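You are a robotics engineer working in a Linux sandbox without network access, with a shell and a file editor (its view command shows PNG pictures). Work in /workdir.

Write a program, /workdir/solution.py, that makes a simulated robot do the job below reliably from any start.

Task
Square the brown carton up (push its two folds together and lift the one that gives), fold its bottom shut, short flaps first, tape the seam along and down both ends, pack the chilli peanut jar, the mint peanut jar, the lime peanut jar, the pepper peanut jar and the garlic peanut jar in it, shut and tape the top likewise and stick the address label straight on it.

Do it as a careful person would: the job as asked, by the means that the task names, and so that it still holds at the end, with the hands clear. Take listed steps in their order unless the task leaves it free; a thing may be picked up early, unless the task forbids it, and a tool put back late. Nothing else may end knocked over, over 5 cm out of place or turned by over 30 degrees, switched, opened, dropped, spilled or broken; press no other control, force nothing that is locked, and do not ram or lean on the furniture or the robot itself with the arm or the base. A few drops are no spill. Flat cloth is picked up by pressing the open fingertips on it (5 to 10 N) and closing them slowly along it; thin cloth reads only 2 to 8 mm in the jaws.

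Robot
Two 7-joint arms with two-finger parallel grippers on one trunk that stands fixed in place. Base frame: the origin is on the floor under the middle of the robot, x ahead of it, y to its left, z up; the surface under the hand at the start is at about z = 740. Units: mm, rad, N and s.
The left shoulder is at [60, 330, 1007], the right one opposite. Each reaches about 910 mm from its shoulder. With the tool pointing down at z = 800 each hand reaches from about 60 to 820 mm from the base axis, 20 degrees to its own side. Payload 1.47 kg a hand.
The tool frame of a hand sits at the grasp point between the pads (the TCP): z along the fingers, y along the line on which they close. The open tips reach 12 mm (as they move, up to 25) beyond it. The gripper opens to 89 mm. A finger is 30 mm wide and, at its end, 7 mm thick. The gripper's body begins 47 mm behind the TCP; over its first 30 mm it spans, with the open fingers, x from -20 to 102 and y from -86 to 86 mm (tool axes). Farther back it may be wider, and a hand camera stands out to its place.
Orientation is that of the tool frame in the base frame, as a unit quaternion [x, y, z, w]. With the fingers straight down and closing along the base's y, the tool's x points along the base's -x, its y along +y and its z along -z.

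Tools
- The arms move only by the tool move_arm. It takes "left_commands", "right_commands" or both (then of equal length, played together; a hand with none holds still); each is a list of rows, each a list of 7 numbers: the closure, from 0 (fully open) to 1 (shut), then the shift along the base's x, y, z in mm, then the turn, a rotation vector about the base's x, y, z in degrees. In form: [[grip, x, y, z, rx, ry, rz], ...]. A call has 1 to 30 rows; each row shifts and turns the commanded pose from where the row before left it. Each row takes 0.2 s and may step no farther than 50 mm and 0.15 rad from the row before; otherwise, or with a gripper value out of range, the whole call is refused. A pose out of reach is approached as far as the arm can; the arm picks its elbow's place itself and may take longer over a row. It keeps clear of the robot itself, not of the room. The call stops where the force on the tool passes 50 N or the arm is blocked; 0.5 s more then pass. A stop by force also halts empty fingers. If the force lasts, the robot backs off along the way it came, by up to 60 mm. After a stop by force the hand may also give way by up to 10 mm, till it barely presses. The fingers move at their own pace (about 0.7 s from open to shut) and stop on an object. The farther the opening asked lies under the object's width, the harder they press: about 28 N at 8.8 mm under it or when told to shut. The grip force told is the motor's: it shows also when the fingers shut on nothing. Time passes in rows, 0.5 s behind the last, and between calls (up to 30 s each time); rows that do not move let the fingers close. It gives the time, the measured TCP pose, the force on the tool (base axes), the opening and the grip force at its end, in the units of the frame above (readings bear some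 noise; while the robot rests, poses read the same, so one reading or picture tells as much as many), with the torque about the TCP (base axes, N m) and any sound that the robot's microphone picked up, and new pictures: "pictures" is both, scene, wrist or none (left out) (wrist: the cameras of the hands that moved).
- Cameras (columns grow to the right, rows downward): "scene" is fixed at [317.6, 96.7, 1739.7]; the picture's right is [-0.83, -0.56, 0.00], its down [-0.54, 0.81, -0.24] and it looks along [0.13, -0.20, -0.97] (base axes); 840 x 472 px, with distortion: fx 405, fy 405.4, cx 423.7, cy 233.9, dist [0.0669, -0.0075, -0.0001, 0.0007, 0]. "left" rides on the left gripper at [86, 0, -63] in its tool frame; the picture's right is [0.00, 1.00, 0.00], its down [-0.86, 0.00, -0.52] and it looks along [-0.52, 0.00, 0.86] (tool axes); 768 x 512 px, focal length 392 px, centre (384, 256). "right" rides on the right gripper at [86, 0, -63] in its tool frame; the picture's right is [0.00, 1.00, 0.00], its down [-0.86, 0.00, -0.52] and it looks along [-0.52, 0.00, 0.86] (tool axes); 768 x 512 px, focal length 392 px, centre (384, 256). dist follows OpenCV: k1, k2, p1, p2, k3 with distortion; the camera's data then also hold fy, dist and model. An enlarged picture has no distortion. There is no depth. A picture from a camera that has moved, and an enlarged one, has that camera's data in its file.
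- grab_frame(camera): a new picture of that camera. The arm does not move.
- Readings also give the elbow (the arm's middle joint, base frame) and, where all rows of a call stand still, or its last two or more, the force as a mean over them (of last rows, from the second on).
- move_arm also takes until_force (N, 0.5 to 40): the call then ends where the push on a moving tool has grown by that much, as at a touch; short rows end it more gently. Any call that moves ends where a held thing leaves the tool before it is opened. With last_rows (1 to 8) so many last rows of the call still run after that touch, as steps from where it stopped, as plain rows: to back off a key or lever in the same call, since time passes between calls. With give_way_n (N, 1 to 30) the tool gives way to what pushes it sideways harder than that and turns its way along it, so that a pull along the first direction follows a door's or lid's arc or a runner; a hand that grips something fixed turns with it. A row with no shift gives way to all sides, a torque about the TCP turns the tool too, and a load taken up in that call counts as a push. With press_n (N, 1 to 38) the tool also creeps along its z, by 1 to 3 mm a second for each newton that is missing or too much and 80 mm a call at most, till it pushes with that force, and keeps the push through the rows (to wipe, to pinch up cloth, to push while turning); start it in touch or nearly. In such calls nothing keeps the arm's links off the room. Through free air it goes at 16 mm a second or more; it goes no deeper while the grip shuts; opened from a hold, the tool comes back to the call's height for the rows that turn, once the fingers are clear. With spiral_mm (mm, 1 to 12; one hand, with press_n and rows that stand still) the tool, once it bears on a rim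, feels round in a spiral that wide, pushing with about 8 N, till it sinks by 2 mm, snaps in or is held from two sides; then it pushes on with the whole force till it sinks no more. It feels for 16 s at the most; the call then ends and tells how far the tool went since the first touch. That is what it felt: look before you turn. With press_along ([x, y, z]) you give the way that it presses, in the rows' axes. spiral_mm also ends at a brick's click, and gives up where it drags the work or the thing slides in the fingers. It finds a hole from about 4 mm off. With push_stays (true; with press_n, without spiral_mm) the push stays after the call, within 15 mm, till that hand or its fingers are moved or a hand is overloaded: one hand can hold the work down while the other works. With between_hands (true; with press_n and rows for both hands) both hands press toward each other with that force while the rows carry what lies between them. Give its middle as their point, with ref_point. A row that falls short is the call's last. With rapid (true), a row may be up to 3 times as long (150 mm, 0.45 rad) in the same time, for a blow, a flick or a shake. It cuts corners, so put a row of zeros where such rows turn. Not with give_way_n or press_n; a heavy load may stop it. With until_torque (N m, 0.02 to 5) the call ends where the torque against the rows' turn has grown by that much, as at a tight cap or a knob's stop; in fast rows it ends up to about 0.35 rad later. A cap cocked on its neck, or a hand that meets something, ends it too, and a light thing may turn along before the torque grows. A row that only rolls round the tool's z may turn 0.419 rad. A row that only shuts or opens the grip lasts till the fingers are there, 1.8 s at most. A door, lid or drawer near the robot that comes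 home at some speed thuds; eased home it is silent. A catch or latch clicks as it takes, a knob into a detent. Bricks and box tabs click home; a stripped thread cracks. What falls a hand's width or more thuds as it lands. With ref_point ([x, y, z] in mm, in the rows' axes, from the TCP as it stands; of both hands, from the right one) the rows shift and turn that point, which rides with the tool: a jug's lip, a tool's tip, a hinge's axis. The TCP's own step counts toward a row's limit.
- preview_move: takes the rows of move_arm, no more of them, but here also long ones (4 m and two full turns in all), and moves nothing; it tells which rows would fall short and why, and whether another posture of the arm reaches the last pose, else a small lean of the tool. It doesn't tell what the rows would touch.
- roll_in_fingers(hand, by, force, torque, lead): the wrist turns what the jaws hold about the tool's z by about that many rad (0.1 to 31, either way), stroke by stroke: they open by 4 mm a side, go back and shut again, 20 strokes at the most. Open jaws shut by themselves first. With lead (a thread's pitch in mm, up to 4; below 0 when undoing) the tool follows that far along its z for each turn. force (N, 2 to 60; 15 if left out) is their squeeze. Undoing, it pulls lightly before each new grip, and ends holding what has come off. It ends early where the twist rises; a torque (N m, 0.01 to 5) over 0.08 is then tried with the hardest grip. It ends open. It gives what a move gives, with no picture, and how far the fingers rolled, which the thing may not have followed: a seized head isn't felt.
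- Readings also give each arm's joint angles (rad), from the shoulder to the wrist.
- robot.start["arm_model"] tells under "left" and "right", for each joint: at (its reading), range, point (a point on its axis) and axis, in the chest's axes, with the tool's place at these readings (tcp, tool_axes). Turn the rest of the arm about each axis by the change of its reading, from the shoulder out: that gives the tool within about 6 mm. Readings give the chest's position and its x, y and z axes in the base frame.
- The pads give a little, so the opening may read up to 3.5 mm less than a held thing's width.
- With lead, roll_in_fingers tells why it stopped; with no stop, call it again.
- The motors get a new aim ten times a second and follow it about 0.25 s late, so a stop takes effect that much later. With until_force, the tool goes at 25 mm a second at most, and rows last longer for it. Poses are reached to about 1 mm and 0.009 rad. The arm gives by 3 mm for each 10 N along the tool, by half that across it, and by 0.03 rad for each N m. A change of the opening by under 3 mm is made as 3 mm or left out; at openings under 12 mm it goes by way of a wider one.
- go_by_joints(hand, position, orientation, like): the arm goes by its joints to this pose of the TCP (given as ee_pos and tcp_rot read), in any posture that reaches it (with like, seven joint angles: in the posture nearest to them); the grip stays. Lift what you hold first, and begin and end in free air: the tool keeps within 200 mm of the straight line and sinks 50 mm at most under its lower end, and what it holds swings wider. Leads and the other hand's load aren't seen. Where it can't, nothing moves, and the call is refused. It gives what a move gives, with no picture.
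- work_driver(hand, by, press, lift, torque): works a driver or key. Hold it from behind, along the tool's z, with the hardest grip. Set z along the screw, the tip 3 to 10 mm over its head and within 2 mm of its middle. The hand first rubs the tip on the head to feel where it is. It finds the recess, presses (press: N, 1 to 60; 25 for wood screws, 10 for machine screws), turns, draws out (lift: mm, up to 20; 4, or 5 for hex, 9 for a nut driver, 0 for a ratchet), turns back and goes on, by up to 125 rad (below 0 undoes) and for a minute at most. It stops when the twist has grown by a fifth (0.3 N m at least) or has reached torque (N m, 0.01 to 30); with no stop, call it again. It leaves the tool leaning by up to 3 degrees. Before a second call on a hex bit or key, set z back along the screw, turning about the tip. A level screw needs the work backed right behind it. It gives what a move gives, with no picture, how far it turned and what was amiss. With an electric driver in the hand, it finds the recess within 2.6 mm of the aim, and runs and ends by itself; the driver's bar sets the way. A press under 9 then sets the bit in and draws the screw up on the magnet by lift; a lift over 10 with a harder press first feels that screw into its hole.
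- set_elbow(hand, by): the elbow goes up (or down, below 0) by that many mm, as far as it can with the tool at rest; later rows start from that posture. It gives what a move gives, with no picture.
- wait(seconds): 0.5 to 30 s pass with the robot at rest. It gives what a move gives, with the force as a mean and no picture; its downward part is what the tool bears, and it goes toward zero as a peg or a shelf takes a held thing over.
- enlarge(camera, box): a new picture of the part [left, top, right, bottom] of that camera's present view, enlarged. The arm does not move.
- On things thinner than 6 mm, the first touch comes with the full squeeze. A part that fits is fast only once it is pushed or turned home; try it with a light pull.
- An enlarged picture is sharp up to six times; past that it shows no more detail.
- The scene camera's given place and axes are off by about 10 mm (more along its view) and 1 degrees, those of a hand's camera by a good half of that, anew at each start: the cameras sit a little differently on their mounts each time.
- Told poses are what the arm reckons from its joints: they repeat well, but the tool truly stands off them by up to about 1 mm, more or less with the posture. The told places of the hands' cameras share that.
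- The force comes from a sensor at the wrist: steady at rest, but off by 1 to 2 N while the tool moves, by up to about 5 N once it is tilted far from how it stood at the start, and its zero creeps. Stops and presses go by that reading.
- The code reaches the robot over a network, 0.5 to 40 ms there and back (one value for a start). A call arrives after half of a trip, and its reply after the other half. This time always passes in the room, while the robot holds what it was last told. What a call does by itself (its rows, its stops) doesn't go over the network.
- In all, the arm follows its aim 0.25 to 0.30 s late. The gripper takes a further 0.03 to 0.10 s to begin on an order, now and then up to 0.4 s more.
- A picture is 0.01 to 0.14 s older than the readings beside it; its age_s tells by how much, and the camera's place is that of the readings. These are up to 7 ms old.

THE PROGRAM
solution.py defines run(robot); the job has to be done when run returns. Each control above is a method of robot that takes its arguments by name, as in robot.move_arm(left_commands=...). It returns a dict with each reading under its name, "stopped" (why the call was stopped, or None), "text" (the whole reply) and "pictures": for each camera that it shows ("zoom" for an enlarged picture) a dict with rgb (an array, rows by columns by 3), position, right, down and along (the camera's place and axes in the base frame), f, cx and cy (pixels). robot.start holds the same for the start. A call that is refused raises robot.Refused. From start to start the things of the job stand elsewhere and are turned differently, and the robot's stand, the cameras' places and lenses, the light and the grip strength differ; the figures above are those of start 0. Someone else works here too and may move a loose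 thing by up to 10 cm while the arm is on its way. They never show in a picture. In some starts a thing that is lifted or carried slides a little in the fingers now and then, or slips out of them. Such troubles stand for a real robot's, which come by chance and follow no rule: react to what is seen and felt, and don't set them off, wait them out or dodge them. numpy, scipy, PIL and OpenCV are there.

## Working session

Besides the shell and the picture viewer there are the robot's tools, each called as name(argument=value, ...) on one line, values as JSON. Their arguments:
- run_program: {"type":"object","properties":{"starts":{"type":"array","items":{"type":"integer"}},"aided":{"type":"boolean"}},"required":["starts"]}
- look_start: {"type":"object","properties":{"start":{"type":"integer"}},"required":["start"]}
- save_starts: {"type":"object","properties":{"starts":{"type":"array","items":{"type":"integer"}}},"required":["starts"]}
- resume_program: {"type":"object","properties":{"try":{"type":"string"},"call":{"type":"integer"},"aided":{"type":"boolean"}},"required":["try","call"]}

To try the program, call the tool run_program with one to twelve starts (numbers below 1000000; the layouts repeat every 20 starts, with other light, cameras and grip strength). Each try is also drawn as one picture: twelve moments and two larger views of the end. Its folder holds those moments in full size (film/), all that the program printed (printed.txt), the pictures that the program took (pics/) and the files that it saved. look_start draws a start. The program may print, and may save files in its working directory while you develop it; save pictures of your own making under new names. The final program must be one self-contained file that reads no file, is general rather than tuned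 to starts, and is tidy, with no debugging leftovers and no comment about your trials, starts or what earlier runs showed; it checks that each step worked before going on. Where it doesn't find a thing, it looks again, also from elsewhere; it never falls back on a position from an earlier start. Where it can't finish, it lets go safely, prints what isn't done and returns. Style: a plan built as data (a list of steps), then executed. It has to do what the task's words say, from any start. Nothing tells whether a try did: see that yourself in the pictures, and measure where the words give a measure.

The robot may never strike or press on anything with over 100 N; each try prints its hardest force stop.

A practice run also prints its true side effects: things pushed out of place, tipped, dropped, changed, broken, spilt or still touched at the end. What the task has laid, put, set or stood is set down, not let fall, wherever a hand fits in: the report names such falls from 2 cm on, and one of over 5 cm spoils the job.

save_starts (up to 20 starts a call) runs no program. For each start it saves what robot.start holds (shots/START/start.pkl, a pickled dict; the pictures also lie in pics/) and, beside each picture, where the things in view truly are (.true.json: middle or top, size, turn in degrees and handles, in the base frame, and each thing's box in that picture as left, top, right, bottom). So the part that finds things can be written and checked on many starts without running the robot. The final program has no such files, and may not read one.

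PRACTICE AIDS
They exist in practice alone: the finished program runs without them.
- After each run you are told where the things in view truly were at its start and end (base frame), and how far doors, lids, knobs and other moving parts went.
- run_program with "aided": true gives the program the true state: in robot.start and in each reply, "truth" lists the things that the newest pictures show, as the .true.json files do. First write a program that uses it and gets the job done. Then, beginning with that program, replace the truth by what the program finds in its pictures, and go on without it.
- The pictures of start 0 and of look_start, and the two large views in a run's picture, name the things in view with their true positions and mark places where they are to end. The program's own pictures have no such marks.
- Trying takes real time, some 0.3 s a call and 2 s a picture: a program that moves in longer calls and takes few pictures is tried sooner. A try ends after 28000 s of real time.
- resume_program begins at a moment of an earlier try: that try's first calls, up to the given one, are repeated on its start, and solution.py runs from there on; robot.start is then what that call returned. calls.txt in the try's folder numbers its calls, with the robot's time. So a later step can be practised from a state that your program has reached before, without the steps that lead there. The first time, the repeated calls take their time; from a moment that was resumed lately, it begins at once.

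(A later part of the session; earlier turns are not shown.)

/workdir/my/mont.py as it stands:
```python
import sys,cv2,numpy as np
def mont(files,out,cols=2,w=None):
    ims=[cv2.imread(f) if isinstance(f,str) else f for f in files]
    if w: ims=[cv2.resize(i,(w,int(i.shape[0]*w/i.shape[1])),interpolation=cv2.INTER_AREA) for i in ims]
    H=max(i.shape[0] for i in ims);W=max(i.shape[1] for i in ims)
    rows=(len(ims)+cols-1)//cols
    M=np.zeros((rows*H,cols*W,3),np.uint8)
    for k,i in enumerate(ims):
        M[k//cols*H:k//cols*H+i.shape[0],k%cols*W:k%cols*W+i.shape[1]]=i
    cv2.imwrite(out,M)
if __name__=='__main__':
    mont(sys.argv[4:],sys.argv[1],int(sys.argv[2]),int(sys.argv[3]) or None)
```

```bash
cd /workdir; ls; ls my runs; cat my/base.py; cat my/dev.py; cat my/last.sh
```

```text
my
pics
runs
shots
solution.py
start0
my:
a.png
b.png
base.py
cam.py
dev.py
kin.py
last.sh
mont.py
plan.py

runs:
002_start15
003_start15
004_start15
005_start15
006_start15
007_start15
008_start15
009_start15
010_start15
011_start15
012_start15
013_start15
import numpy as np, cv2, json, pickle
from scipy.spatial.transform import Rotation as Rot

DOWN = np.diag([-1.0, 1.0, -1.0])
HANDS = ('left', 'right')
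def rx(d): return Rot.from_euler('x', d, degrees=True).as_matrix()
def ry(d): return Rot.from_euler('y', d, degrees=True).as_matrix()
def rz(d): return Rot.from_euler('z', d, degrees=True).as_matrix()
def V(*a): return np.array(a, float)
def unit(a): return np.array(a, float) / np.linalg.norm(a)
def sind(a): return np.sin(np.radians(a))
def cosd(a): return np.cos(np.radians(a))
def frame(z, x):
    z = unit(z); x = unit(np.array(x, float) - z * (z @ np.array(x, float)))
    return np.stack([x, np.cross(z, x), z], 1)
np.set_printoptions(precision=1, suppress=True, linewidth=200)

class Bot:
    def __init__(s, robot):
        s.r = robot; s.last = robot.start
        s.grip = {h: float(np.clip(1 - robot.start[h + '_grip_width'] / 89, 0, 1)) for h in HANDS}
        s.cmd = {}; s.sync()
    def sync(s, *hs):
        for h in hs or HANDS: s.cmd[h] = (s.pos(h), s.rot(h))
    def pos(s, h): return np.array(s.last[h + '_ee_pos'])
    def rot(s, h): return Rot.from_quat(s.last[h + '_tcp_rot']).as_matrix()
    def force(s, h): return np.array(s.last[h + '_contact_force'])
    def torque(s, h): return np.array(s.last[h + '_wrist_torque'])
    def go(s, left=None, right=None, step=45, turn=0.14, hold=0, **kw):
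        ways = {h: w for h, w in (('left', left), ('right', right)) if w}
        m = max(len(w) for w in ways.values())
        rows = {h: [] for h in ways}; at = {h: s.cmd[h] for h in ways}; poses = {h: [] for h in ways}
        for k in range(m):
            seg = {}; n = 1
            for h, w in ways.items():
                p, R = at[h]; q, Q = w[k] if k < len(w) else (None, None)
                q = p if q is None else np.array(q, float); Q = R if Q is None else Q
                rv = Rot.from_matrix(Q @ R.T).as_rotvec()
                n = int(max(n, np.ceil(np.linalg.norm(q - p) / step), np.ceil(np.linalg.norm(rv) / turn)))
                seg[h] = (q - p, rv, p, R); at[h] = (q, Q)
            for h, (d, rv, p, R) in seg.items():
                rows[h] += [[float(x) for x in (s.grip[h], *(d / n), *np.degrees(rv / n))]] * n
                poses[h] += [(p + d * (i + 1) / n, Rot.from_rotvec(rv * (i + 1) / n).as_matrix() @ R) for i in range(n)]
        for h in ways:
            rows[h] += [[s.grip[h]] + [0.0] * 6] * hold; poses[h] += [at[h]] * hold
        n = len(rows[h])
        for i in range(0, n, 30):
            s.last = s.r.move_arm(**{h + '_commands': r[i:i + 30] for h, r in rows.items()}, **kw)
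            if s.last['stopped']:
                s.sync(*ways); break
            for h in ways: s.cmd[h] = poses[h][min(i + 29, n - 1)]
        return s.last
    def jgo(s, h, p, R, like=None):
        kw = {} if like is None else {'like': [float(x) for x in like]}
        s.last = s.r.go_by_joints(hand=h, position=[float(x) for x in p], orientation=[float(x) for x in Rot.from_matrix(R).as_quat()], **kw)
        s.cmd[h] = (np.array(p, float), R)
    def setgrip(s, h, g):
        s.grip[h] = g; return s.go(**{h: [(None, None)]})
    def show(s, tag='', hs=HANDS):
        print(tag, *[f"{h[0]} p{s.pos(h)} F{s.force(h)} T{np.round(s.torque(h)*100)} w{s.last[h+'_grip_width']}" for h in hs])

CAM = V(86, 0, -63)
def cam_pose(target, dist, yaw, pitch):
    R = rz(yaw) @ ry(-(pitch - 31.15)) @ DOWN
    al = R @ V(-0.517, 0, 0.856)
    return np.array(target) - al * dist - R @ CAM, R
def tip(p, R, off=(0, 0, 24.5)):
    return np.array(p, float) - R @ np.array(off, float), R

import time as _time
KNOWN = ('time:', 'left_', 'right_', 'chest', 'left joints allow', 'right joints allow')
class Log:
    """development wrapper: numbers the calls and prints what is unusual in the replies"""
    def __init__(s, robot, quiet=False):
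        s._r = robot; s.n = 0; s.start = robot.start; s.Refused = robot.Refused; s.quiet = quiet; s.truth = {}; s.t0=_time.time()
        s._take(robot.start)
    def _take(s, r):
        s.seen = []
        for t in r.get('truth', []) or []:
            s.truth[t['name']] = t; s.seen.append(t['name'])
    def __getattr__(s, name):
        f = getattr(s._r, name)
        def call(**kw):
            r = f(**kw); s.n += 1; s._take(r)
            with open('states.jsonl', 'a') as fh: fh.write(json.dumps({'n': s.n, 'call': name, **{k: v for k, v in r.items() if k not in ('pictures', 'text')}}) + '\n')
            extra = [l for l in r['text'].split('\n') if l and not l.startswith(KNOWN) and 'so far' not in l]
            if extra and name not in ('enlarge','grab_frame'): print(f'   [{s.n} {name}]', ' | '.join(extra)[:600])
            return r
        return call
    def carton(s):
        T = s.truth; c = T.get('brown carton') if 'brown carton' in s.seen else None
        o = f"   carton {c['centre']} yaw {c['yaw']} tilt {c['tilt']} " if c else '   '
        c = T.get('brown carton inside') if 'brown carton inside' in s.seen else None
        if c: o += f"inside {c['top']} yaw {c['yaw']} "
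        for n in sorted(s.seen, key=lambda n: n.split()[::-1]):
            t = T[n]
            if 'now' in t:
                w = n.split()[2:]
                o += ' ' + w[0][0].upper() + {'wall': 'w', 'top': 't', 'bottom': 'b'}[w[1]] + f"={t['now']:.0f}"
        if 'red tape gun' in s.seen:
            t = T['red tape gun']; o += f" | gun {t['centre']} yaw {t['yaw']} tilt {t['tilt']} h {t.get('handles')}"
        print(o)

_print = print
def print(*a, **k):
    with open('log.txt', 'a') as f: _print(*a, **k, file=f)
#!/bin/bash
d=$(ls -d /workdir/runs/* | tail -1); echo $d; cat $d/log.txt | cut -c1-${1:-190}; tail -5 $d/printed.txt
```

```bash
cd /workdir; tail -n 90 solution.py; cat my/kin.py; cat my/plan.py; cat my/cam.py
```

```text
        for h in ways:
            rows[h] += [[s.grip[h]] + [0.0] * 6] * hold; poses[h] += [at[h]] * hold
        n = len(rows[h])
        for i in range(0, n, 30):
            s.last = s.r.move_arm(**{h + '_commands': r[i:i + 30] for h, r in rows.items()}, **kw)
            if s.last['stopped']:
                s.sync(*ways); break
            for h in ways: s.cmd[h] = poses[h][min(i + 29, n - 1)]
        return s.last
    def jgo(s, h, p, R, like=None):
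        kw = {} if like is None else {'like': [float(x) for x in like]}
        s.last = s.r.go_by_joints(hand=h, position=[float(x) for x in p], orientation=[float(x) for x in Rot.from_matrix(R).as_quat()], **kw)
        s.cmd[h] = (np.array(p, float), R)
    def setgrip(s, h, g):
        s.grip[h] = g; return s.go(**{h: [(None, None)]})
    def show(s, tag='', hs=HANDS):
        print(tag, *[f"{h[0]} p{s.pos(h)} F{s.force(h)} T{np.round(s.torque(h)*100)} w{s.last[h+'_grip_width']}" for h in hs])

CAM = V(86, 0, -63)
def cam_pose(target, dist, yaw, pitch):
    R = rz(yaw) @ ry(-(pitch - 31.15)) @ DOWN
    al = R @ V(-0.517, 0, 0.856)
    return np.array(target) - al * dist - R @ CAM, R
def tip(p, R, off=(0, 0, 24.5)):
    return np.array(p, float) - R @ np.array(off, float), R

import time as _time
KNOWN = ('time:', 'left_', 'right_', 'chest', 'left joints allow', 'right joints allow')
class Log:
    """development wrapper: numbers the calls and prints what is unusual in the replies"""
    def __init__(s, robot, quiet=False):
        s._r = robot; s.n = 0; s.start = robot.start; s.Refused = robot.Refused; s.quiet = quiet; s.truth = {}; s.t0=_time.time()
        s._take(robot.start)
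    def _take(s, r):
        s.seen = []
        for t in r.get('truth', []) or []:
            s.truth[t['name']] = t; s.seen.append(t['name'])
    def __getattr__(s, name):
        f = getattr(s._r, name)
        def call(**kw):
            r = f(**kw); s.n += 1; s._take(r)
            with open('states.jsonl', 'a') as fh: fh.write(json.dumps({'n': s.n, 'call': name, **{k: v for k, v in r.items() if k not in ('pictures', 'text')}}) + '\n')
            extra = [l for l in r['text'].split('\n') if l and not l.startswith(KNOWN) and 'so far' not in l]
            if extra and name not in ('enlarge','grab_frame'): print(f'   [{s.n} {name}]', ' | '.join(extra)[:600])
            return r
        return call
    def carton(s):
        T = s.truth; c = T.get('brown carton') if 'brown carton' in s.seen else None
        o = f"   carton {c['centre']} yaw {c['yaw']} tilt {c['tilt']} " if c else '   '
        c = T.get('brown carton inside') if 'brown carton inside' in s.seen else None
        if c: o += f"inside {c['top']} yaw {c['yaw']} "
        for n in sorted(s.seen, key=lambda n: n.split()[::-1]):
            t = T[n]
            if 'now' in t:
                w = n.split()[2:]
                o += ' ' + w[0][0].upper() + {'wall': 'w', 'top': 't', 'bottom': 'b'}[w[1]] + f"={t['now']:.0f}"
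        if 'red tape gun' in s.seen:
            t = T['red tape gun']; o += f" | gun {t['centre']} yaw {t['yaw']} tilt {t['tilt']} h {t.get('handles')}"
        print(o)

_print = print
def print(*a, **k):
    with open('log.txt', 'a') as f: _print(*a, **k, file=f)
def run(robot):
    robot=Log(robot)
    b = Bot(robot)
    b.grip={'left':1,'right':1}
    b.go(left=[(V(465,0,950),rz(90)@DOWN)], right=[(V(475,-448,950),rz(-90)@DOWN),(V(475,-448,900),rz(-180)@DOWN)])
    def test(name,RL,oL,zl,RR,oR,zr,Fs):
        robot.grab_frame(camera='scene'); T=robot.truth
        A=T['brown carton left wall']['centre'][1]+95; C=A-420
        L=lambda y,z: tip(V(465,y,z),RL,oL); R=lambda y,z: tip(V(475,y,z),RR,oR)
        b.go(left=[L(A+3,880),L(A+3,zl)],right=[R(C-5,880),R(C-5,zr)])
        s=3; res=[]
        for F in Fs:
            for k in range(3):
                b.go(left=[L(A-s-2,zl)],right=[R(C+s-2,zr)],step=3,hold=1); f=-b.force('right')[1]
                if k<2: s+=0.5*(F-f)
            b.go(right=[R(C+s-1,zr+24)],step=6,hold=1,pictures='scene')
            a=robot.truth['brown carton left wall']['now']; res.append((round(f,1),round(-b.force('right')[1],1),a))
            b.go(right=[R(C+s-2,zr)],step=6)
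            if a>7: break
        print(name,[tuple(float(x) for x in r) for r in res])
        b.go(left=[L(A+3,zl),L(A+3,880)],right=[R(C-5,zr),R(C-5,880)],step=20)
    back=rz(-180)@DOWN
    test('side/back',rz(90)@DOWN,(15,0,24.5),741.5,back,(0,-6.5,24.5),741.5,(5,8,11,15,20))
    test('side/back+12',rz(90)@DOWN,(15,0,24.5),741.5,rx(-12)@back,(0,-6.5,24.5),743,(5,8,11,15,20))
    test('back93/back',rx(-3)@rz(180)@DOWN,(0,6.5,24.5),741.5,back,(0,-6.5,24.5),741.5,(5,8,11,15,20))
    test('back93/back+12',rx(-3)@rz(180)@DOWN,(0,6.5,24.5),741.5,rx(-12)@back,(0,-6.5,24.5),743,(5,8,11,15,20))
    test('side72/back+12',rx(18)@rz(270)@DOWN,(-15,0,24.5),741.5,rx(-12)@back,(0,-6.5,24.5),743,(5,8,11,15,20))
import numpy as np, cv2
from scipy.spatial.transform import Rotation as Rot
PT=np.array([[0,0,0],[0,0,0],[0,0,293],[52.5,0,293],[-25,0,635.5],[-25,0,635.5],[-101,0,732.5]],float)
TCP=np.array([-101,0,882.3]); R0=np.diag([-1.,-1,1])
LO=np.array([-3.054,-2.024,-3.054,-0.052,-3.054,-1.658,-3.054]); HI=np.array([3.054,2.059,3.054,3.159,3.054,3.106,3.054])
def base(h): return np.array([60,330 if h=='left' else -330,1007.])
def axes(h):
    s=-1 if h=='left' else 1
    return np.array([[0,0,s],[0,1,0],[0,0,s],[0,1,0],[0,0,s],[0,1,0],[0,0,s]],float)
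def rotm(a,t):
    K=np.array([[0,-a[2],a[1]],[a[2],0,-a[0]],[-a[1],a[0],0]]); return np.eye(3)+np.sin(t)*K+(1-np.cos(t))*K@K
def fk(h,q):
    R=np.eye(3);t=base(h);A=axes(h);F=[];P=[];W=[]
    for i in range(7):
        P.append(R@PT[i]+t);W.append(R@A[i])
        Ri=rotm(A[i],q[i]); t=t+R@(PT[i]-Ri@PT[i]);R=R@Ri;F.append((R,t))
    p=R@TCP+t;P=np.array(P);W=np.array(W)
    J=np.vstack([np.cross(W,p-P).T,W.T])
    return p,R@R0,J,F
def ik(h,p,R,q,it=60,pref=None,k=0.0):
    q=np.array(q,float)
    for _ in range(it):
        a,B,J,_F=fk(h,q); e=np.r_[(p-a)/300,Rot.from_matrix(R@B.T).as_rotvec()]; J=J.copy(); J[:3]/=300
        n=np.linalg.norm(e)
        if n<2e-4 and k==0: break
        if n>0.3: e*=0.3/n
        w=np.ones(7)
        for rep in range(3):
            Jw=J*w; Ji=Jw.T@np.linalg.inv(Jw@Jw.T+1e-4*np.eye(6)); dq=w*(Ji@e)
            if k: dq+=w*((np.eye(7)-Ji@Jw)@(k*((pref if pref is not None else (LO+HI)/2)-q)))
            bad=((q+dq<LO)|(q+dq>HI))&(w>0)
            if not bad.any(): break
            w[bad]=0
        q=np.clip(q+dq,LO,HI)
    a,B,_J,_F=fk(h,q)
    return q,np.linalg.norm(p-a)+300*np.linalg.norm(Rot.from_matrix(R@B.T).as_rotvec())
# link, from, to, radius (zero pose coordinates)
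CAPS=[(0,(0,0,-267),(0,0,0),50),(1,(0,0,0),(0,-90,0),50),(1,(0,-90,0),(0,-75,70),48),(1,(0,-75,70),(0,0,130),46),(1,(0,0,130),(0,0,200),46),
      (2,(0,0,200),(52.5,0,293),47),(3,(52.5,0,293),(52.5,80,293),46),(3,(52.5,80,293),(-25,40,370),45),(3,(-25,40,370),(-25,0,400),43),(3,(-25,0,400),(-25,0,480),42),
      (4,(-25,0,480),(-25,70,550),32),(4,(-25,70,550),(-25,82,635.5),34),(5,(-25,70,635.5),(-25,-10,635.5),39),(5,(-25,-5,635.5),(-101,0,630),39),(5,(-101,0,630),(-101,0,725),38)]
HAND=[((0,-17,-130),(0,17,-130),33),((0,-25,-70),(0,25,-70),27),((0,-22,-100),(0,22,-100),30),((95,0,-78),(95,0,-78),22),((90,0,-80),(35,0,-125),8),((-42,0,-95),(-42,0,-110),17)]
def caps(h,q,width=0):
    mirror=h=='right'
    p,R,J,F=fk(h,q);out=[]
    m=np.array([1,-1 if mirror else 1,1])
    for l,a,b,r in CAPS:
        Q,t=F[l]; out.append((Q@(m*a)+t,Q@(m*b)+t,r,l))
    for a,b,r in HAND: out.append((R@np.array(a,float)+p,R@np.array(b,float)+p,r,7))
    e=12+12.5*np.sqrt(max(0,1-(width/89)**2))
    for s in (1,-1):
        for x in (-9,9): out.append((R@np.array([x,s*(width/2+5),e-6])+p,R@np.array([x,s*(width/2+7),e-50])+p,6,8))
        out.append((R@np.array([0,s*(width/2+9),e-50])+p,R@np.array([0,s*(44+width*0.38),-40-width*0.35])+p,9,8))
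    return out

def seg_pts(cs,step=15):
    P=[];Rr=[];L=[]
    for a,b,r,l in cs:
        n=int(np.linalg.norm(b-a)/step)+2
        for t in np.linspace(0,1,n): P.append(a+(b-a)*t);Rr.append(r);L.append(l)
    return np.array(P),np.array(Rr),np.array(L)
def box_dist(P,c,half,R=np.eye(3)):
    q=np.abs((P-np.array(c,float))@R)-np.array(half,float)
_l=Rot.from_euler('y',20,degrees=True).as_matrix()
WORLD={'table':((650,-400,640),(355,950,100),np.eye(3)),'jars':((460,120,783),(135,80,43),np.eye(3)),'feeder':((705,95,777),(65,85,38),np.eye(3)),
       'leaflet':((797,-220,872),(4,210,141),_l),'trunk':((40,0,640),(140,470,100),np.eye(3)),'wall':((500,680,1000),(1000,100,1000),np.eye(3))}
def clear(h,q,width=0,extra={},minlink=1,maxlink=8):
    P,r,L=seg_pts(caps(h,q,width)); k=(L>=minlink)&(L<=maxlink); P,r,L=P[k],r[k],L[k]; out={}
    for n,(c,hf,R) in {**WORLD,**extra}.items():
        d=box_dist(P,c,hf,R)-r; i=d.argmin(); out[n]=(round(d[i]),int(L[i]))
    return out
def self_clear(h,q,width=0):
    P,r,L=seg_pts(caps(h,q,width)); D=np.linalg.norm(P[:,None]-P[None],axis=2)-r[:,None]-r[None]
    m=((L[:,None]<=1)&(L[None]>=4))|((L[:,None]<=3)&(L[None]>=7))|((L[:,None]==4)&(L[None]>=7))
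    return D[m].min()
def pair_clear(ql,qr,wl=0,wr=0):
    P,r,L=seg_pts(caps('left',ql,wl)); Q,s,M=seg_pts(caps('right',qr,wr))
    D=np.linalg.norm(P[:,None]-Q[None],axis=2)-r[:,None]-s[None]; i=np.unravel_index(D.argmin(),D.shape)
    return round(D.min()),int(L[i[0]]),int(M[i[1]])
def view(items,boxes,s=0.45):
    """three orthographic views; items: list of capsule lists"""
    ims=[]
    for eu,ev,ou,ov,W,H in (((0,-1,0),(-1,0,0),600,950,1400,1100),((0,-1,0),(0,0,-1),600,1600,1400,900),((1,0,0),(0,0,-1),150,1600,1150,900)):
        eu=np.array(eu);ev=np.array(ev);im=np.full((int(1100*s),int(W*s),3),255,np.uint8); dep=np.cross(eu,ev)
        f=lambda P:(int((P@eu+ou)*s),int((P@ev+ov)*s))
        for c,hf,R in boxes:
            C=[np.array(c)+R@(np.array(hf)*[i,j,k]) for i in(1,-1) for j in(1,-1) for k in(1,-1)]
            for i in range(8):
                for j in (1,2,4):
                    if i^j>i: cv2.line(im,f(C[i]),f(C[i^j]),(0,90,160),1)
        for k,cs in enumerate(items):
            for a,b,r,l in sorted(cs,key=lambda c:-(c[0]+c[1])@dep):
                col=[(230,170,170),(170,170,230),(120,200,120)][k%3]
                cv2.line(im,f(a),f(b),(60,60,60),int(2*r*s)+2); cv2.line(im,f(a),f(b),col,max(1,int(2*r*s)))
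        ims.append(im)
    return np.hstack(ims)
import sys; sys.path.insert(0,'/workdir/my')
from kin import *
from base import *
from mont import mont
Q0={'left':np.array([0.466,-0.337,-0.098,2.079,-0.033,1.398,-2.761]),'right':np.array([1.421,-0.49,-0.848,2.121,-0.368,1.374,-2.431])}
rng=np.random.default_rng(0)
def sols(h,p,R,n=60):
    out=[]
    for i in range(n):
        q=LO+(HI-LO)*rng.random(7); q[1]=rng.uniform(-1,1); q[3]=rng.uniform(.5,2.5)
        q,e=ik(h,p,R,q,it=50)
        if e<1: out.append(q)
    return out
def follow(h,q,poses,k=0.0,pref=None):
    out=[]
    for p,R in poses:
        a,B,_,_=fk(h,q); rv=Rot.from_matrix(R@B.T).as_rotvec(); n=int(max(np.linalg.norm(p-a)/40,np.linalg.norm(rv)/.15))+1
        for i in range(1,n+1):
            pp,RR=a+(p-a)*i/n,Rot.from_rotvec(rv*i/n).as_matrix()@B
            if k: q,e=ik(h,pp,RR,q,it=3,k=k,pref=pref)
            q,e=ik(h,pp,RR,q)
        out.append((q,e))
    return out
def worst(c):
    k=min(c,key=lambda n:c[n][0]); return (k,)+c[k]
np.set_printoptions(precision=2,suppress=True,linewidth=200)
import json,cv2,numpy as np
def load(path):
    path=path.replace('.png','').replace('.json','')
    d=json.load(open(path+'.json'))
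    for k in ('position','right','down','along'): d[k]=np.array(d[k])
    d['rgb']=cv2.cvtColor(cv2.imread(path+'.png'),cv2.COLOR_BGR2RGB)
    return d
def ray(c,u,v):
    x=(u-c['cx'])/c['f']; y=(v-c['cy'])/c.get('fy',c['f'])
    if 'dist' in c:
        p=cv2.undistortPoints(np.array([[[x,y]]],float),np.eye(3),np.array(c['dist']))[0,0]; x,y=p
    return c['along']+x*c['right']+y*c['down']
def hit(c,u,v,val,ax=2):
    d=ray(c,u,v); return c['position']+d*(val-c['position'][ax])/d[ax]
def proj(c,P):
    q=np.atleast_2d(P)-c['position']; z=q@c['along']; x=q@c['right']/z; y=q@c['down']/z
    if 'dist' in c:
        k=c['dist']; r2=x*x+y*y; g=1+k[0]*r2+k[1]*r2*r2
        x,y=x*g+2*k[2]*x*y+k[3]*(r2+2*x*x),y*g+k[2]*(r2+2*y*y)+2*k[3]*x*y
    return np.stack([c['cx']+c['f']*x,c['cy']+c.get('fy',c['f'])*y],-1)
def ortho(c,o,eu,ev,W,H,s,grid=10):
    """plane o + u eu + v ev, u in 0..W, v in 0..H mm; s px per mm"""
    u,v=np.meshgrid(np.arange(int(W*s))/s,np.arange(int(H*s))/s)
    P=np.array(o)+u.reshape(-1,1)*np.array(eu)+v.reshape(-1,1)*np.array(ev)
    p=proj(c,P).reshape(u.shape+(2,)).astype(np.float32)-0.5
    im=cv2.remap(c['rgb'][:,:,::-1].copy(),p[...,0],p[...,1],cv2.INTER_CUBIC)
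    if grid:
        ov=im.copy()
        iu=np.argmax(np.abs(eu)); iv=np.argmax(np.abs(ev))
        for k in range(0,int(W),grid):
            cv2.line(ov,(int(k*s),0),(int(k*s),im.shape[0]),(255,255,0),1)
            if k%(2*grid)==0: cv2.putText(im,str(int(o[iu]+k*eu[iu])),(int(k*s)+2,12),0,0.4,(0,0,255),1);cv2.putText(ov,str(int(o[iu]+k*eu[iu])),(int(k*s)+2,12),0,0.4,(0,0,255),1)
        for k in range(0,int(H),grid):
            cv2.line(ov,(0,int(k*s)),(im.shape[1],int(k*s)),(255,255,0),1)
            if k%(2*grid)==0: cv2.putText(im,str(int(o[iv]+k*ev[iv])),(2,int(k*s)-2),0,0.4,(0,0,255),1);cv2.putText(ov,str(int(o[iv]+k*ev[iv])),(2,int(k*s)-2),0,0.4,(0,0,255),1)
        im=cv2.addWeighted(im,0.75,ov,0.25,0)
    return im
```

```bash
cd /workdir; ls pics start0/pics shots/15 shots/15/pics; ls runs/013_start15 runs/013_start15/pics | head -50; cat shots/15/pics/*scene*.true.json | head -c 5000
```

```text
pics:

shots/15:
pics
start.pkl

shots/15/pics:
000_left.json
000_left.png
000_left.true.json
000_right.json
000_right.png
000_right.true.json
000_scene.json
000_scene.png
000_scene.true.json

start0/pics:
000_left.json
000_left.png
000_right.json
000_right.png
000_scene.json
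000_scene.png
runs/013_start15:
calls.txt
film
film.png
log.txt
pics
printed.txt
solution.py
states.jsonl

runs/013_start15/pics:
000_left.json
000_left.png
000_right.json
000_right.png
000_scene.json
000_scene.png
003_scene.json
003_scene.png
009_scene.json
009_scene.png
014_scene.json
014_scene.png
019_scene.json
019_scene.png
024_scene.json
024_scene.png
027_scene.json
027_scene.png
033_scene.json
033_scene.png
038_scene.json
038_scene.png
043_scene.json
043_scene.png
046_scene.json
046_scene.png
052_scene.json
052_scene.png
057_scene.json
057_scene.png
062_scene.json
062_scene.png
067_scene.json
067_scene.png
072_scene.json
072_scene.png
075_scene.json
075_scene.png
081_scene.json
{"time_s": 0.0, "things": [{"name": "brown carton", "centre": [475.0, -125.0, 742.0], "size": [230.0, 101.0, 4.0], "yaw": -90.0, "tilt": 0, "foot_top_z": [740.0, 743.0]}, {"name": "chilli peanut jar", "centre": [373.0, 166.0, 788.0], "size": [52.0, 52.0, 76.0], "yaw": -99.0, "tilt": 0, "foot_top_z": [750.0, 826.0], "box": [377, 355, 386, 373]}, {"name": "brown carton inside", "top": [430.0, -125.0, 838.0], "size": [218.0, 178.0], "yaw": -90.0}, {"name": "mint peanut jar", "centre": [419.0, 74.0, 788.0], "size": [52.0, 52.0, 76.0], "yaw": -90.0, "tilt": 0, "foot_top_z": [750.0, 826.0], "box": [373, 301, 399, 326]}, {"name": "lime peanut jar", "centre": [465.0, 166.0, 788.0], "size": [52.0, 52.0, 76.0], "yaw": -81.0, "tilt": 0, "foot_top_z": [750.0, 826.0], "box": [328, 319, 357, 340]}, {"name": "pepper peanut jar", "centre": [511.0, 74.0, 788.0], "size": [52.0, 52.0, 76.0], "yaw": -99.0, "tilt": 0, "foot_top_z": [750.0, 826.0], "box": [343, 273, 370, 300]}, {"name": "garlic peanut jar", "centre": [557.0, 166.0, 788.0], "size": [52.0, 52.0, 76.0], "yaw": -90.0, "tilt": 0, "foot_top_z": [750.0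, 826.0], "box": [298, 290, 329, 316]}, {"name": "address label", "centre": [669.0, 85.0, 815.0], "size": [91.0, 114.0, 0.0], "yaw": -90.0, "tilt": 0, "foot_top_z": [814.0, 816.0], "box": [270, 212, 334, 273]}, {"name": "brown carton left bottom flap", "centre": [380.0, -105.0, 749.0], "handles": [[340.0, -136.0, 750.0]], "moves": "turns", "axis": [0.0, -1.0, 0.03], "pivot": [428.0, -105.0, 749.0], "now": 0.0, "shut_open": [90.0, 0.0], "box": [410, 231, 491, 312]}, {"name": "brown carton front bottom flap", "centre": [376.0, -125.0, 742.0], "handles": [[336.0, -88.0, 742.0]], "moves": "turns", "axis": [0.0, 1.0, 0.0], "pivot": [424.0, -125.0, 742.0], "now": 0.0, "shut_open": [90.0, 0.0], "box": [413, 233, 501, 314]}, {"name": "brown carton left wall", "centre": [475.0, -105.0, 749.0], "moves": "turns", "axis": [-1.0, 0.0, 0.0], "pivot": [475.0, -200.0, 751.0], "now": 2.0, "shut_open": [90.0, 0.0], "box": [381, 204, 460, 286]}, {"name": "jar board", "centre": [465.0, 120.0, 745.0], "size": [180.0, 260.0, 10.0], "yaw": -90.0, "tilt": 0, "foot_top_z": [740.0, 750.0], "box": [292, 253, 427, 389]}, {"name": "brown carton back bottom flap", "centre": [376.0, -315.0, 752.0], "handles": [[336.0, -352.0, 752.0]], "moves": "turns", "axis": [0.0, -1.0, 0.0], "pivot": [424.0, -315.0, 752.0], "now": 0.0, "shut_open": [90.0, 0.0], "box": [470, 180, 550, 254]}, {"name": "brown carton back wall", "centre": [475.0, -315.0, 752.0], "moves": "turns", "axis": [-1.0, 0.0, 0.0], "pivot": [475.0, -430.0, 750.0], "now": 178.0, "shut_open": [90.0, 0.0], "box": [432, 168, 476, 227]}, {"name": "brown carton left top flap", "centre": [570.0, -105.0, 749.0], "handles": [[610.0, -105.0, 749.0]], "moves": "turns", "axis": [0.0, 1.0, -0.03], "pivot": [522.0, -105.0, 749.0], "now": 0.0, "shut_open": [90.0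, 0.0], "box": [354, 182, 432, 259]}, {"name": "brown carton front top flap", "centre": [574.0, -125.0, 742.0], "handles": [[614.0, -125.0, 742.0]], "moves": "turns", "axis": [0.0, -1.0, 0.0], "pivot": [526.0, -125.0, 742.0], "now": 0.0, "shut_open": [90.0, 0.0], "box": [353, 180, 432, 255]}]}
```

View /workdir/start0/pics/000_scene.png

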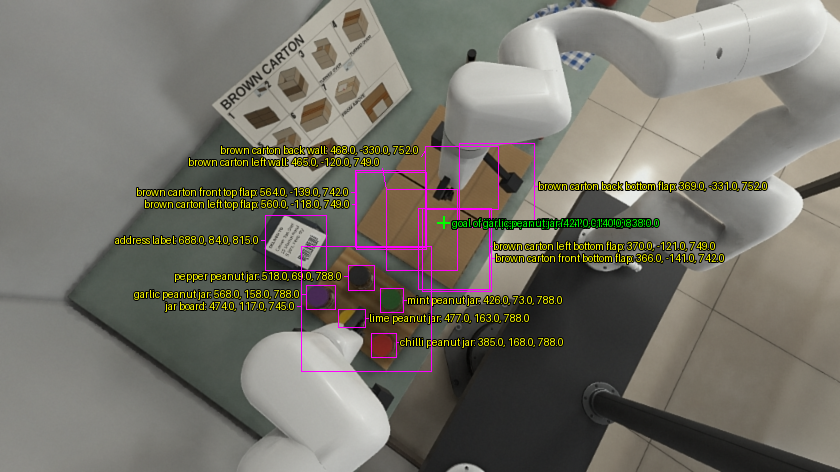

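```bash
cd /workdir; ls runs/002_start15/pics runs/003_start15/pics runs/004_start15/pics; cat runs/002_start15/printed.txt | head -60
```

```text
runs/002_start15/pics:
000_left.json
000_left.png
000_right.json
000_right.png
000_scene.json
000_scene.png
001_left.json
001_left.png
001_right.json
001_right.png
001_scene.json
001_scene.png
002_zoom.json
002_zoom.png
003_left.json
003_left.png
003_right.json
003_right.png
003_scene.json
003_scene.png
004_zoom.json
004_zoom.png
005_zoom.json
005_zoom.png
006_zoom.json
006_zoom.png
007_zoom.json
007_zoom.png
008_zoom.json
008_zoom.png

runs/003_start15/pics:
000_left.json
000_left.png
000_right.json
000_right.png
000_scene.json
000_scene.png
001_left.json
001_left.png
001_right.json
001_right.png
002_zoom.json
002_zoom.png
003_right.json
003_right.png
004_zoom.json
004_zoom.png
005_right.json
005_right.png
007_zoom.json
007_zoom.png
008_right.json
008_right.png
009_zoom.json
009_zoom.png
014_right.json
014_right.png
015_zoom.json
015_zoom.png
016_scene.json
016_scene.png

runs/004_start15/pics:
000_left.json
000_left.png
000_right.json
000_right.png
000_scene.json
000_scene.png
004_right.json
004_right.png
006_right.json
006_right.png
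009_right.json
009_right.png
time: 2.6
left_ee_pos: [560.1, 100.2, 999.5]
left_tcp_rot: [0.0, 1.0, 0.0, 0.0]
left_contact_force: [-0.1, 0.2, -0.4]
left_wrist_torque: [-0.03, -0.02, 0.0]
left_grip_width: 88.8
left_finger_force: 0.1
left_joint angles: [0.433, 0.255, -0.002, 1.628, 0.0, 1.26, -2.71]
left_elbow: [172.9, 277.9, 1277.2]
right_ee_pos: [480.8, -519.7, 1000.1]
right_tcp_rot: [-0.002, 1.0, 0.002, 0.0]
right_contact_force: [0.1, 0.5, 0.0]
right_wrist_torque: [-0.05, 0.02, 0.02]
right_grip_width: 88.8
right_finger_force: 0.0
right_joint angles: [1.312, -0.826, -1.312, 1.936, -0.791, 1.504, -2.964]
right_elbow: [56.2, -542.2, 1214.9]
left joints allow a turn about the tool's z of: [0.349, -5.934]
right joints allow a turn about the tool's z of: [6.283, -0.175]
chest position: [0.1, 0.1, 1007.1]
chest axes: [[1.0, 0.0, 0.0], [0.0, 1.0, -0.0001], [0.0, 0.0001, 1.0]]
dict_keys(['stopped', 'text', 'time', 'left_ee_pos', 'left_tcp_rot', 'left_contact_force', 'left_wrist_torque', 'left_grip_width', 'left_finger_force', 'left_joint angles', 'left_elbow', 'right_ee_pos', 'right_tcp_rot', 'right_contact_force', 'right_wrist_torque', 'right_grip_width', 'right_finger_force', 'right_joint angles', 'right_elbow', "left joints allow a turn about the tool's z of", "right joints allow a turn about the tool's z of", 'chest position', 'chest axes', 'truth', 'pictures'])
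[{"name": "brown carton", "centre": [475.0, -125.0, 742.0], "size": [230.0, 101.0, 4.0], "yaw": -90.0, "tilt": 0, "foot_top_z": [740.0, 743.0]}, {"name": "chilli peanut jar", "centre": [373.0, 166.0, 788.0], "size": [52.0, 52.0, 76.0], "yaw": -99.0, "tilt": 0, "foot_top_z": [750.0, 826.0]}, {"name": "brown carton inside", "top": [430.0, -125.0, 838.0], "size": [218.0, 178.0], "yaw": -90.0}, {"name": "mint peanut jar", "centre": [419.0, 74.0, 788.0], "size": [52.0, 52.0, 76.0], "yaw": -90.0, "tilt": 0, "foot_top_z": [750.0, 826.0]}, {"name": "lime peanut jar", "centre": [465.0, 166.0, 788.0], "size": [52.0, 52.0, 76.0], "yaw": -81.0, "tilt": 0, "foot_top_z": [750.0, 826.0]}, {"name": "pepper peanut jar", "centre": [511.0, 74.0, 788.0], "size": [52.0, 52.0, 76.0], "yaw": -99.0, "tilt": 0, "foot_top_z": [750.0, 826.0]}, {"name": "garlic peanut jar", "centre": [557.0, 166.0, 788.0], "size": [52.0, 52.0, 76.0], "yaw": -90.0, "tilt": 0, "foot_top_z": [750.0, 826.0]}, {"name": "address label", "centre": [669.0, 85.0, 815.0], "size": [91.0, 114.0, 0.0], "yaw": -90.0, "tilt": 0, "foot_top_z": [814.0, 816.0]}, {"name": "red tape gun", "centre": [505.0, -535.0, 769.0], "size": [307.0, 125.0, 58.0], "yaw": 0.0, "tilt": 0, "foot_top_z": [740.0, 798.0], "handles": [[411.0, -552.0, 769.0]]}, {"name": "label feeder", "centre": [695.0, 85.0, 777.0], "size": [120.0, 118.0, 75.0], "yaw": -90.0, "tilt": 0, "foot_top_z": [740.0, 815.0]}, {"name": "jar board", "centre": [465.0, 120.0, 745.0], "size": [180.0, 260.0, 10.0], "yaw": -90.0, "tilt": 0, "foot_top_z": [740.0, 750.0]}, {"name": "brown carton right wall", "centre": [475.0, -335.0, 745.0], "moves": "turns", "axis": [-1.0, 0.0, 0.0], "pivot": [475.0, -240.0, 743.0], "now": 2.0, "shut_open": [90.0, 0.0]}, {"name": "brown carton back wall",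 "centre": [475.0, -315.0, 752.0], "moves": "turns", "axis": [-1.0, 0.0, 0.0], "pivot": [475.0, -430.0, 750.0], "now": 178.0, "shut_open": [90.0, 0.0]}, {"name": "brown carton left top flap", "centre": [570.0, -105.0, 749.0], "handles": [[610.0, -105.0, 749.0]], "moves": "turns", "axis": [0.0, 1.0, -0.03], "pivot": [522.0, -105.0, 749.0], "now": 0.0, "shut_open": [90.0, 0.0]}, {"name": "brown carton right top flap", "centre": [570.0, -335.0, 745.0], "handles": [[610.0, -335.0, 745.0]], "moves": "turns", "axis": [0.0, -1.0, 0.03], "pivot": [522.0, -335.0, 745.0], "now": -0.0, "shut_open": [90.0, 0.0]}, {"name": "brown carton right bottom flap", "centre": [380.0, -335.0, 745.0], "handles": [[340.0, -304.0, 744.0]], "moves": "turns", "axis": [0.0, 1.0, -0.03], "pivot": [428.0, -335.0, 745.0], "now": -0.0, "shut_open": [90.0, 0.0]}]
time: 4.9
left_ee_pos: [599.6, 99.8, 900.0]
left_tcp_rot: [0.0, 1.0, 0.0, 0.0]
left_contact_force: [0.0, 0.0, -0.1]
left_wrist_torque: [-0.01, 0.01, 0.0]
left_grip_width: 88.8
left_finger_force: 0.0
left_joint angles: [0.4, 0.449, 0.005, 1.637, -0.002, 1.056, -2.737]
left_elbow: [221.0, 262.2, 1247.9]
right_ee_pos: [599.7, -199.8, 1000.6]
right_tcp_rot: [0.003, 0.985, -0.002, 0.172]
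right_contact_force: [0.6, -0.5, -0.2]
right_wrist_torque: [0.05, 0.05, 0.02]
right_grip_width: 88.8
right_finger_force: 0.1
right_joint angles: [2.026, -0.522, -1.548, 1.96, -0.815, 0.993, -2.344]
right_elbow: [171.0, -437.1, 1262.0]
left joints allow a turn about the tool's z of: [0.349, -6.283]
right joints allow a turn about the tool's z of: [5.76, -0.873]
chest position: [0.2, -0.1, 1007.1]
chest axes: [[1.0, 0.0, -0.0001], [0.0, 1.0, 0.0001], [0.0001, -0.0001, 1.0]]
[{"name": "brown carton", "centre": [475.0, -125.0, 742.0], "size": [230.0, 101.0, 4.0], "yaw": -90.0, "tilt": 0, "foot_top_z": [740.0, 743.0]}, {"name": "chilli peanut jar", "centre": [373.0, 166.0, 788.0], "size": [52.0, 52.0, 76.0], "yaw": -99.0, "tilt": 0, "foot_top_z": [750.0, 826.0]}, {"name": "brown carton inside", "top": [430.0, -125.0, 838.0], "size": [218.0, 178.0], "yaw": -90.0}, {"name": "mint peanut jar", "centre": [419.0, 74.0, 788.0], "size": [52.0, 52.0, 76.0], "yaw": -90.0, "tilt": 0, "foot_top_z": [750.0, 826.0]}, {"name": "lime peanut jar", "centre": [465.0, 166.0, 788.0], "size": [52.0, 52.0, 76.0], "yaw": -81.0, "tilt": 0, "foot_top_z": [750.0, 826.0]}, {"name": "pepper peanut jar", "centre": [511.0, 74.0, 788.0], "size": [52.0, 52.0, 76.0], "yaw": -99.0, "tilt": 0, "foot_top_z": [750.0, 826.0]}, {"name": "garlic peanut jar", "centre": [557.0, 166.0, 788.0], "size": [52.0, 52.0, 76.0], "yaw": -90.0, "tilt": 0, "foot_top_z": [750.0, 826.0]}, {"name": "address label", "centre": [669.0, 85.0, 815.0], "size": [91.0, 114.0, 0.0], "yaw": -90.0, "tilt": 0, "foot_top_z": [814.0, 816.0]}, {"name": "label feeder", "centre": [695.0, 85.0, 777.0], "size": [120.0, 118.0, 75.0], "yaw": -90.0, "tilt": 0, "foot_top_z": [740.0, 815.0]}, {"name": "jar board", "centre": [465.0, 120.0, 745.0], "size":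 [180.0, 260.0, 10.0], "yaw": -90.0, "tilt": 0, "foot_top_z": [740.0, 750.0]}, {"name": "brown carton left top flap", "centre": [570.0, -105.0, 749.0], "handles": [[610.0, -105.0, 749.0]], "moves": "turns", "axis": [0.0, 1.0, -0.03], "pivot": [522.0, -105.0, 749.0], "now": 0.0, "shut_open": [90.0, 0.0]}, {"name": "brown carton front top flap", "centre": [574.0, -125.0, 742.0], "handles": [[614.0, -125.0, 742.0]], "moves": "turns", "axis": [0.0, -1.0, 0.0], "pivot": [526.0, -125.0, 742.0], "now": 0.0, "shut_open": [90.0, 0.0]}, {"name": "brown carton back top flap", "centre": [574.0, -315.0, 752.0], "handles": [[614.0, -315.0, 752.0]], "moves": "turns", "axis": [0.0, 1.0, 0.0], "pivot": [526.0, -315.0, 752.0], "now": 0.0, "shut_open": [90.0, 0.0]}, {"name": "brown carton left wall", "centre": [475.0, -105.0, 749.0], "moves": "turns", "axis": [-1.0, 0.0, 0.0], "pivot": [475.0, -200.0, 751.0], "now": 2.0, "shut_open": [90.0, 0.0]}, {"name": "brown carton right top flap", "centre": [570.0, -335.0, 745.0], "handles": [[610.0, -335.0, 745.0]], "moves": "turns", "axis": [0.0, -1.0, 0.03], "pivot": [522.0, -335.0, 745.0], "now": -0.0, "shut_open": [90.0, 0.0]}, {"name": "leaflet", "centre": [845.0, -220.0, 873.0], "size": [420.0, 193.0, 265.0], "yaw": -90.0, "tilt": 0, "foot_top_z": [740.0, 1005.0]}]
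```

```bash
cd /workdir; python3 my/mont.py my/a.png 2 900 runs/002_start15/pics/004_zoom.png runs/002_start15/pics/005_zoom.png runs/002_start15/pics/006_zoom.png runs/002_start15/pics/007_zoom.png runs/002_start15/pics/008_zoom.png runs/002_start15/pics/002_zoom.png; python3 my/mont.py my/b.png 2 800 runs/003_start15/pics/00{1_right,2_zoom,3_right,4_zoom,5_right,7_zoom,8_right,9_zoom}.png
```

```text
(no output)
```

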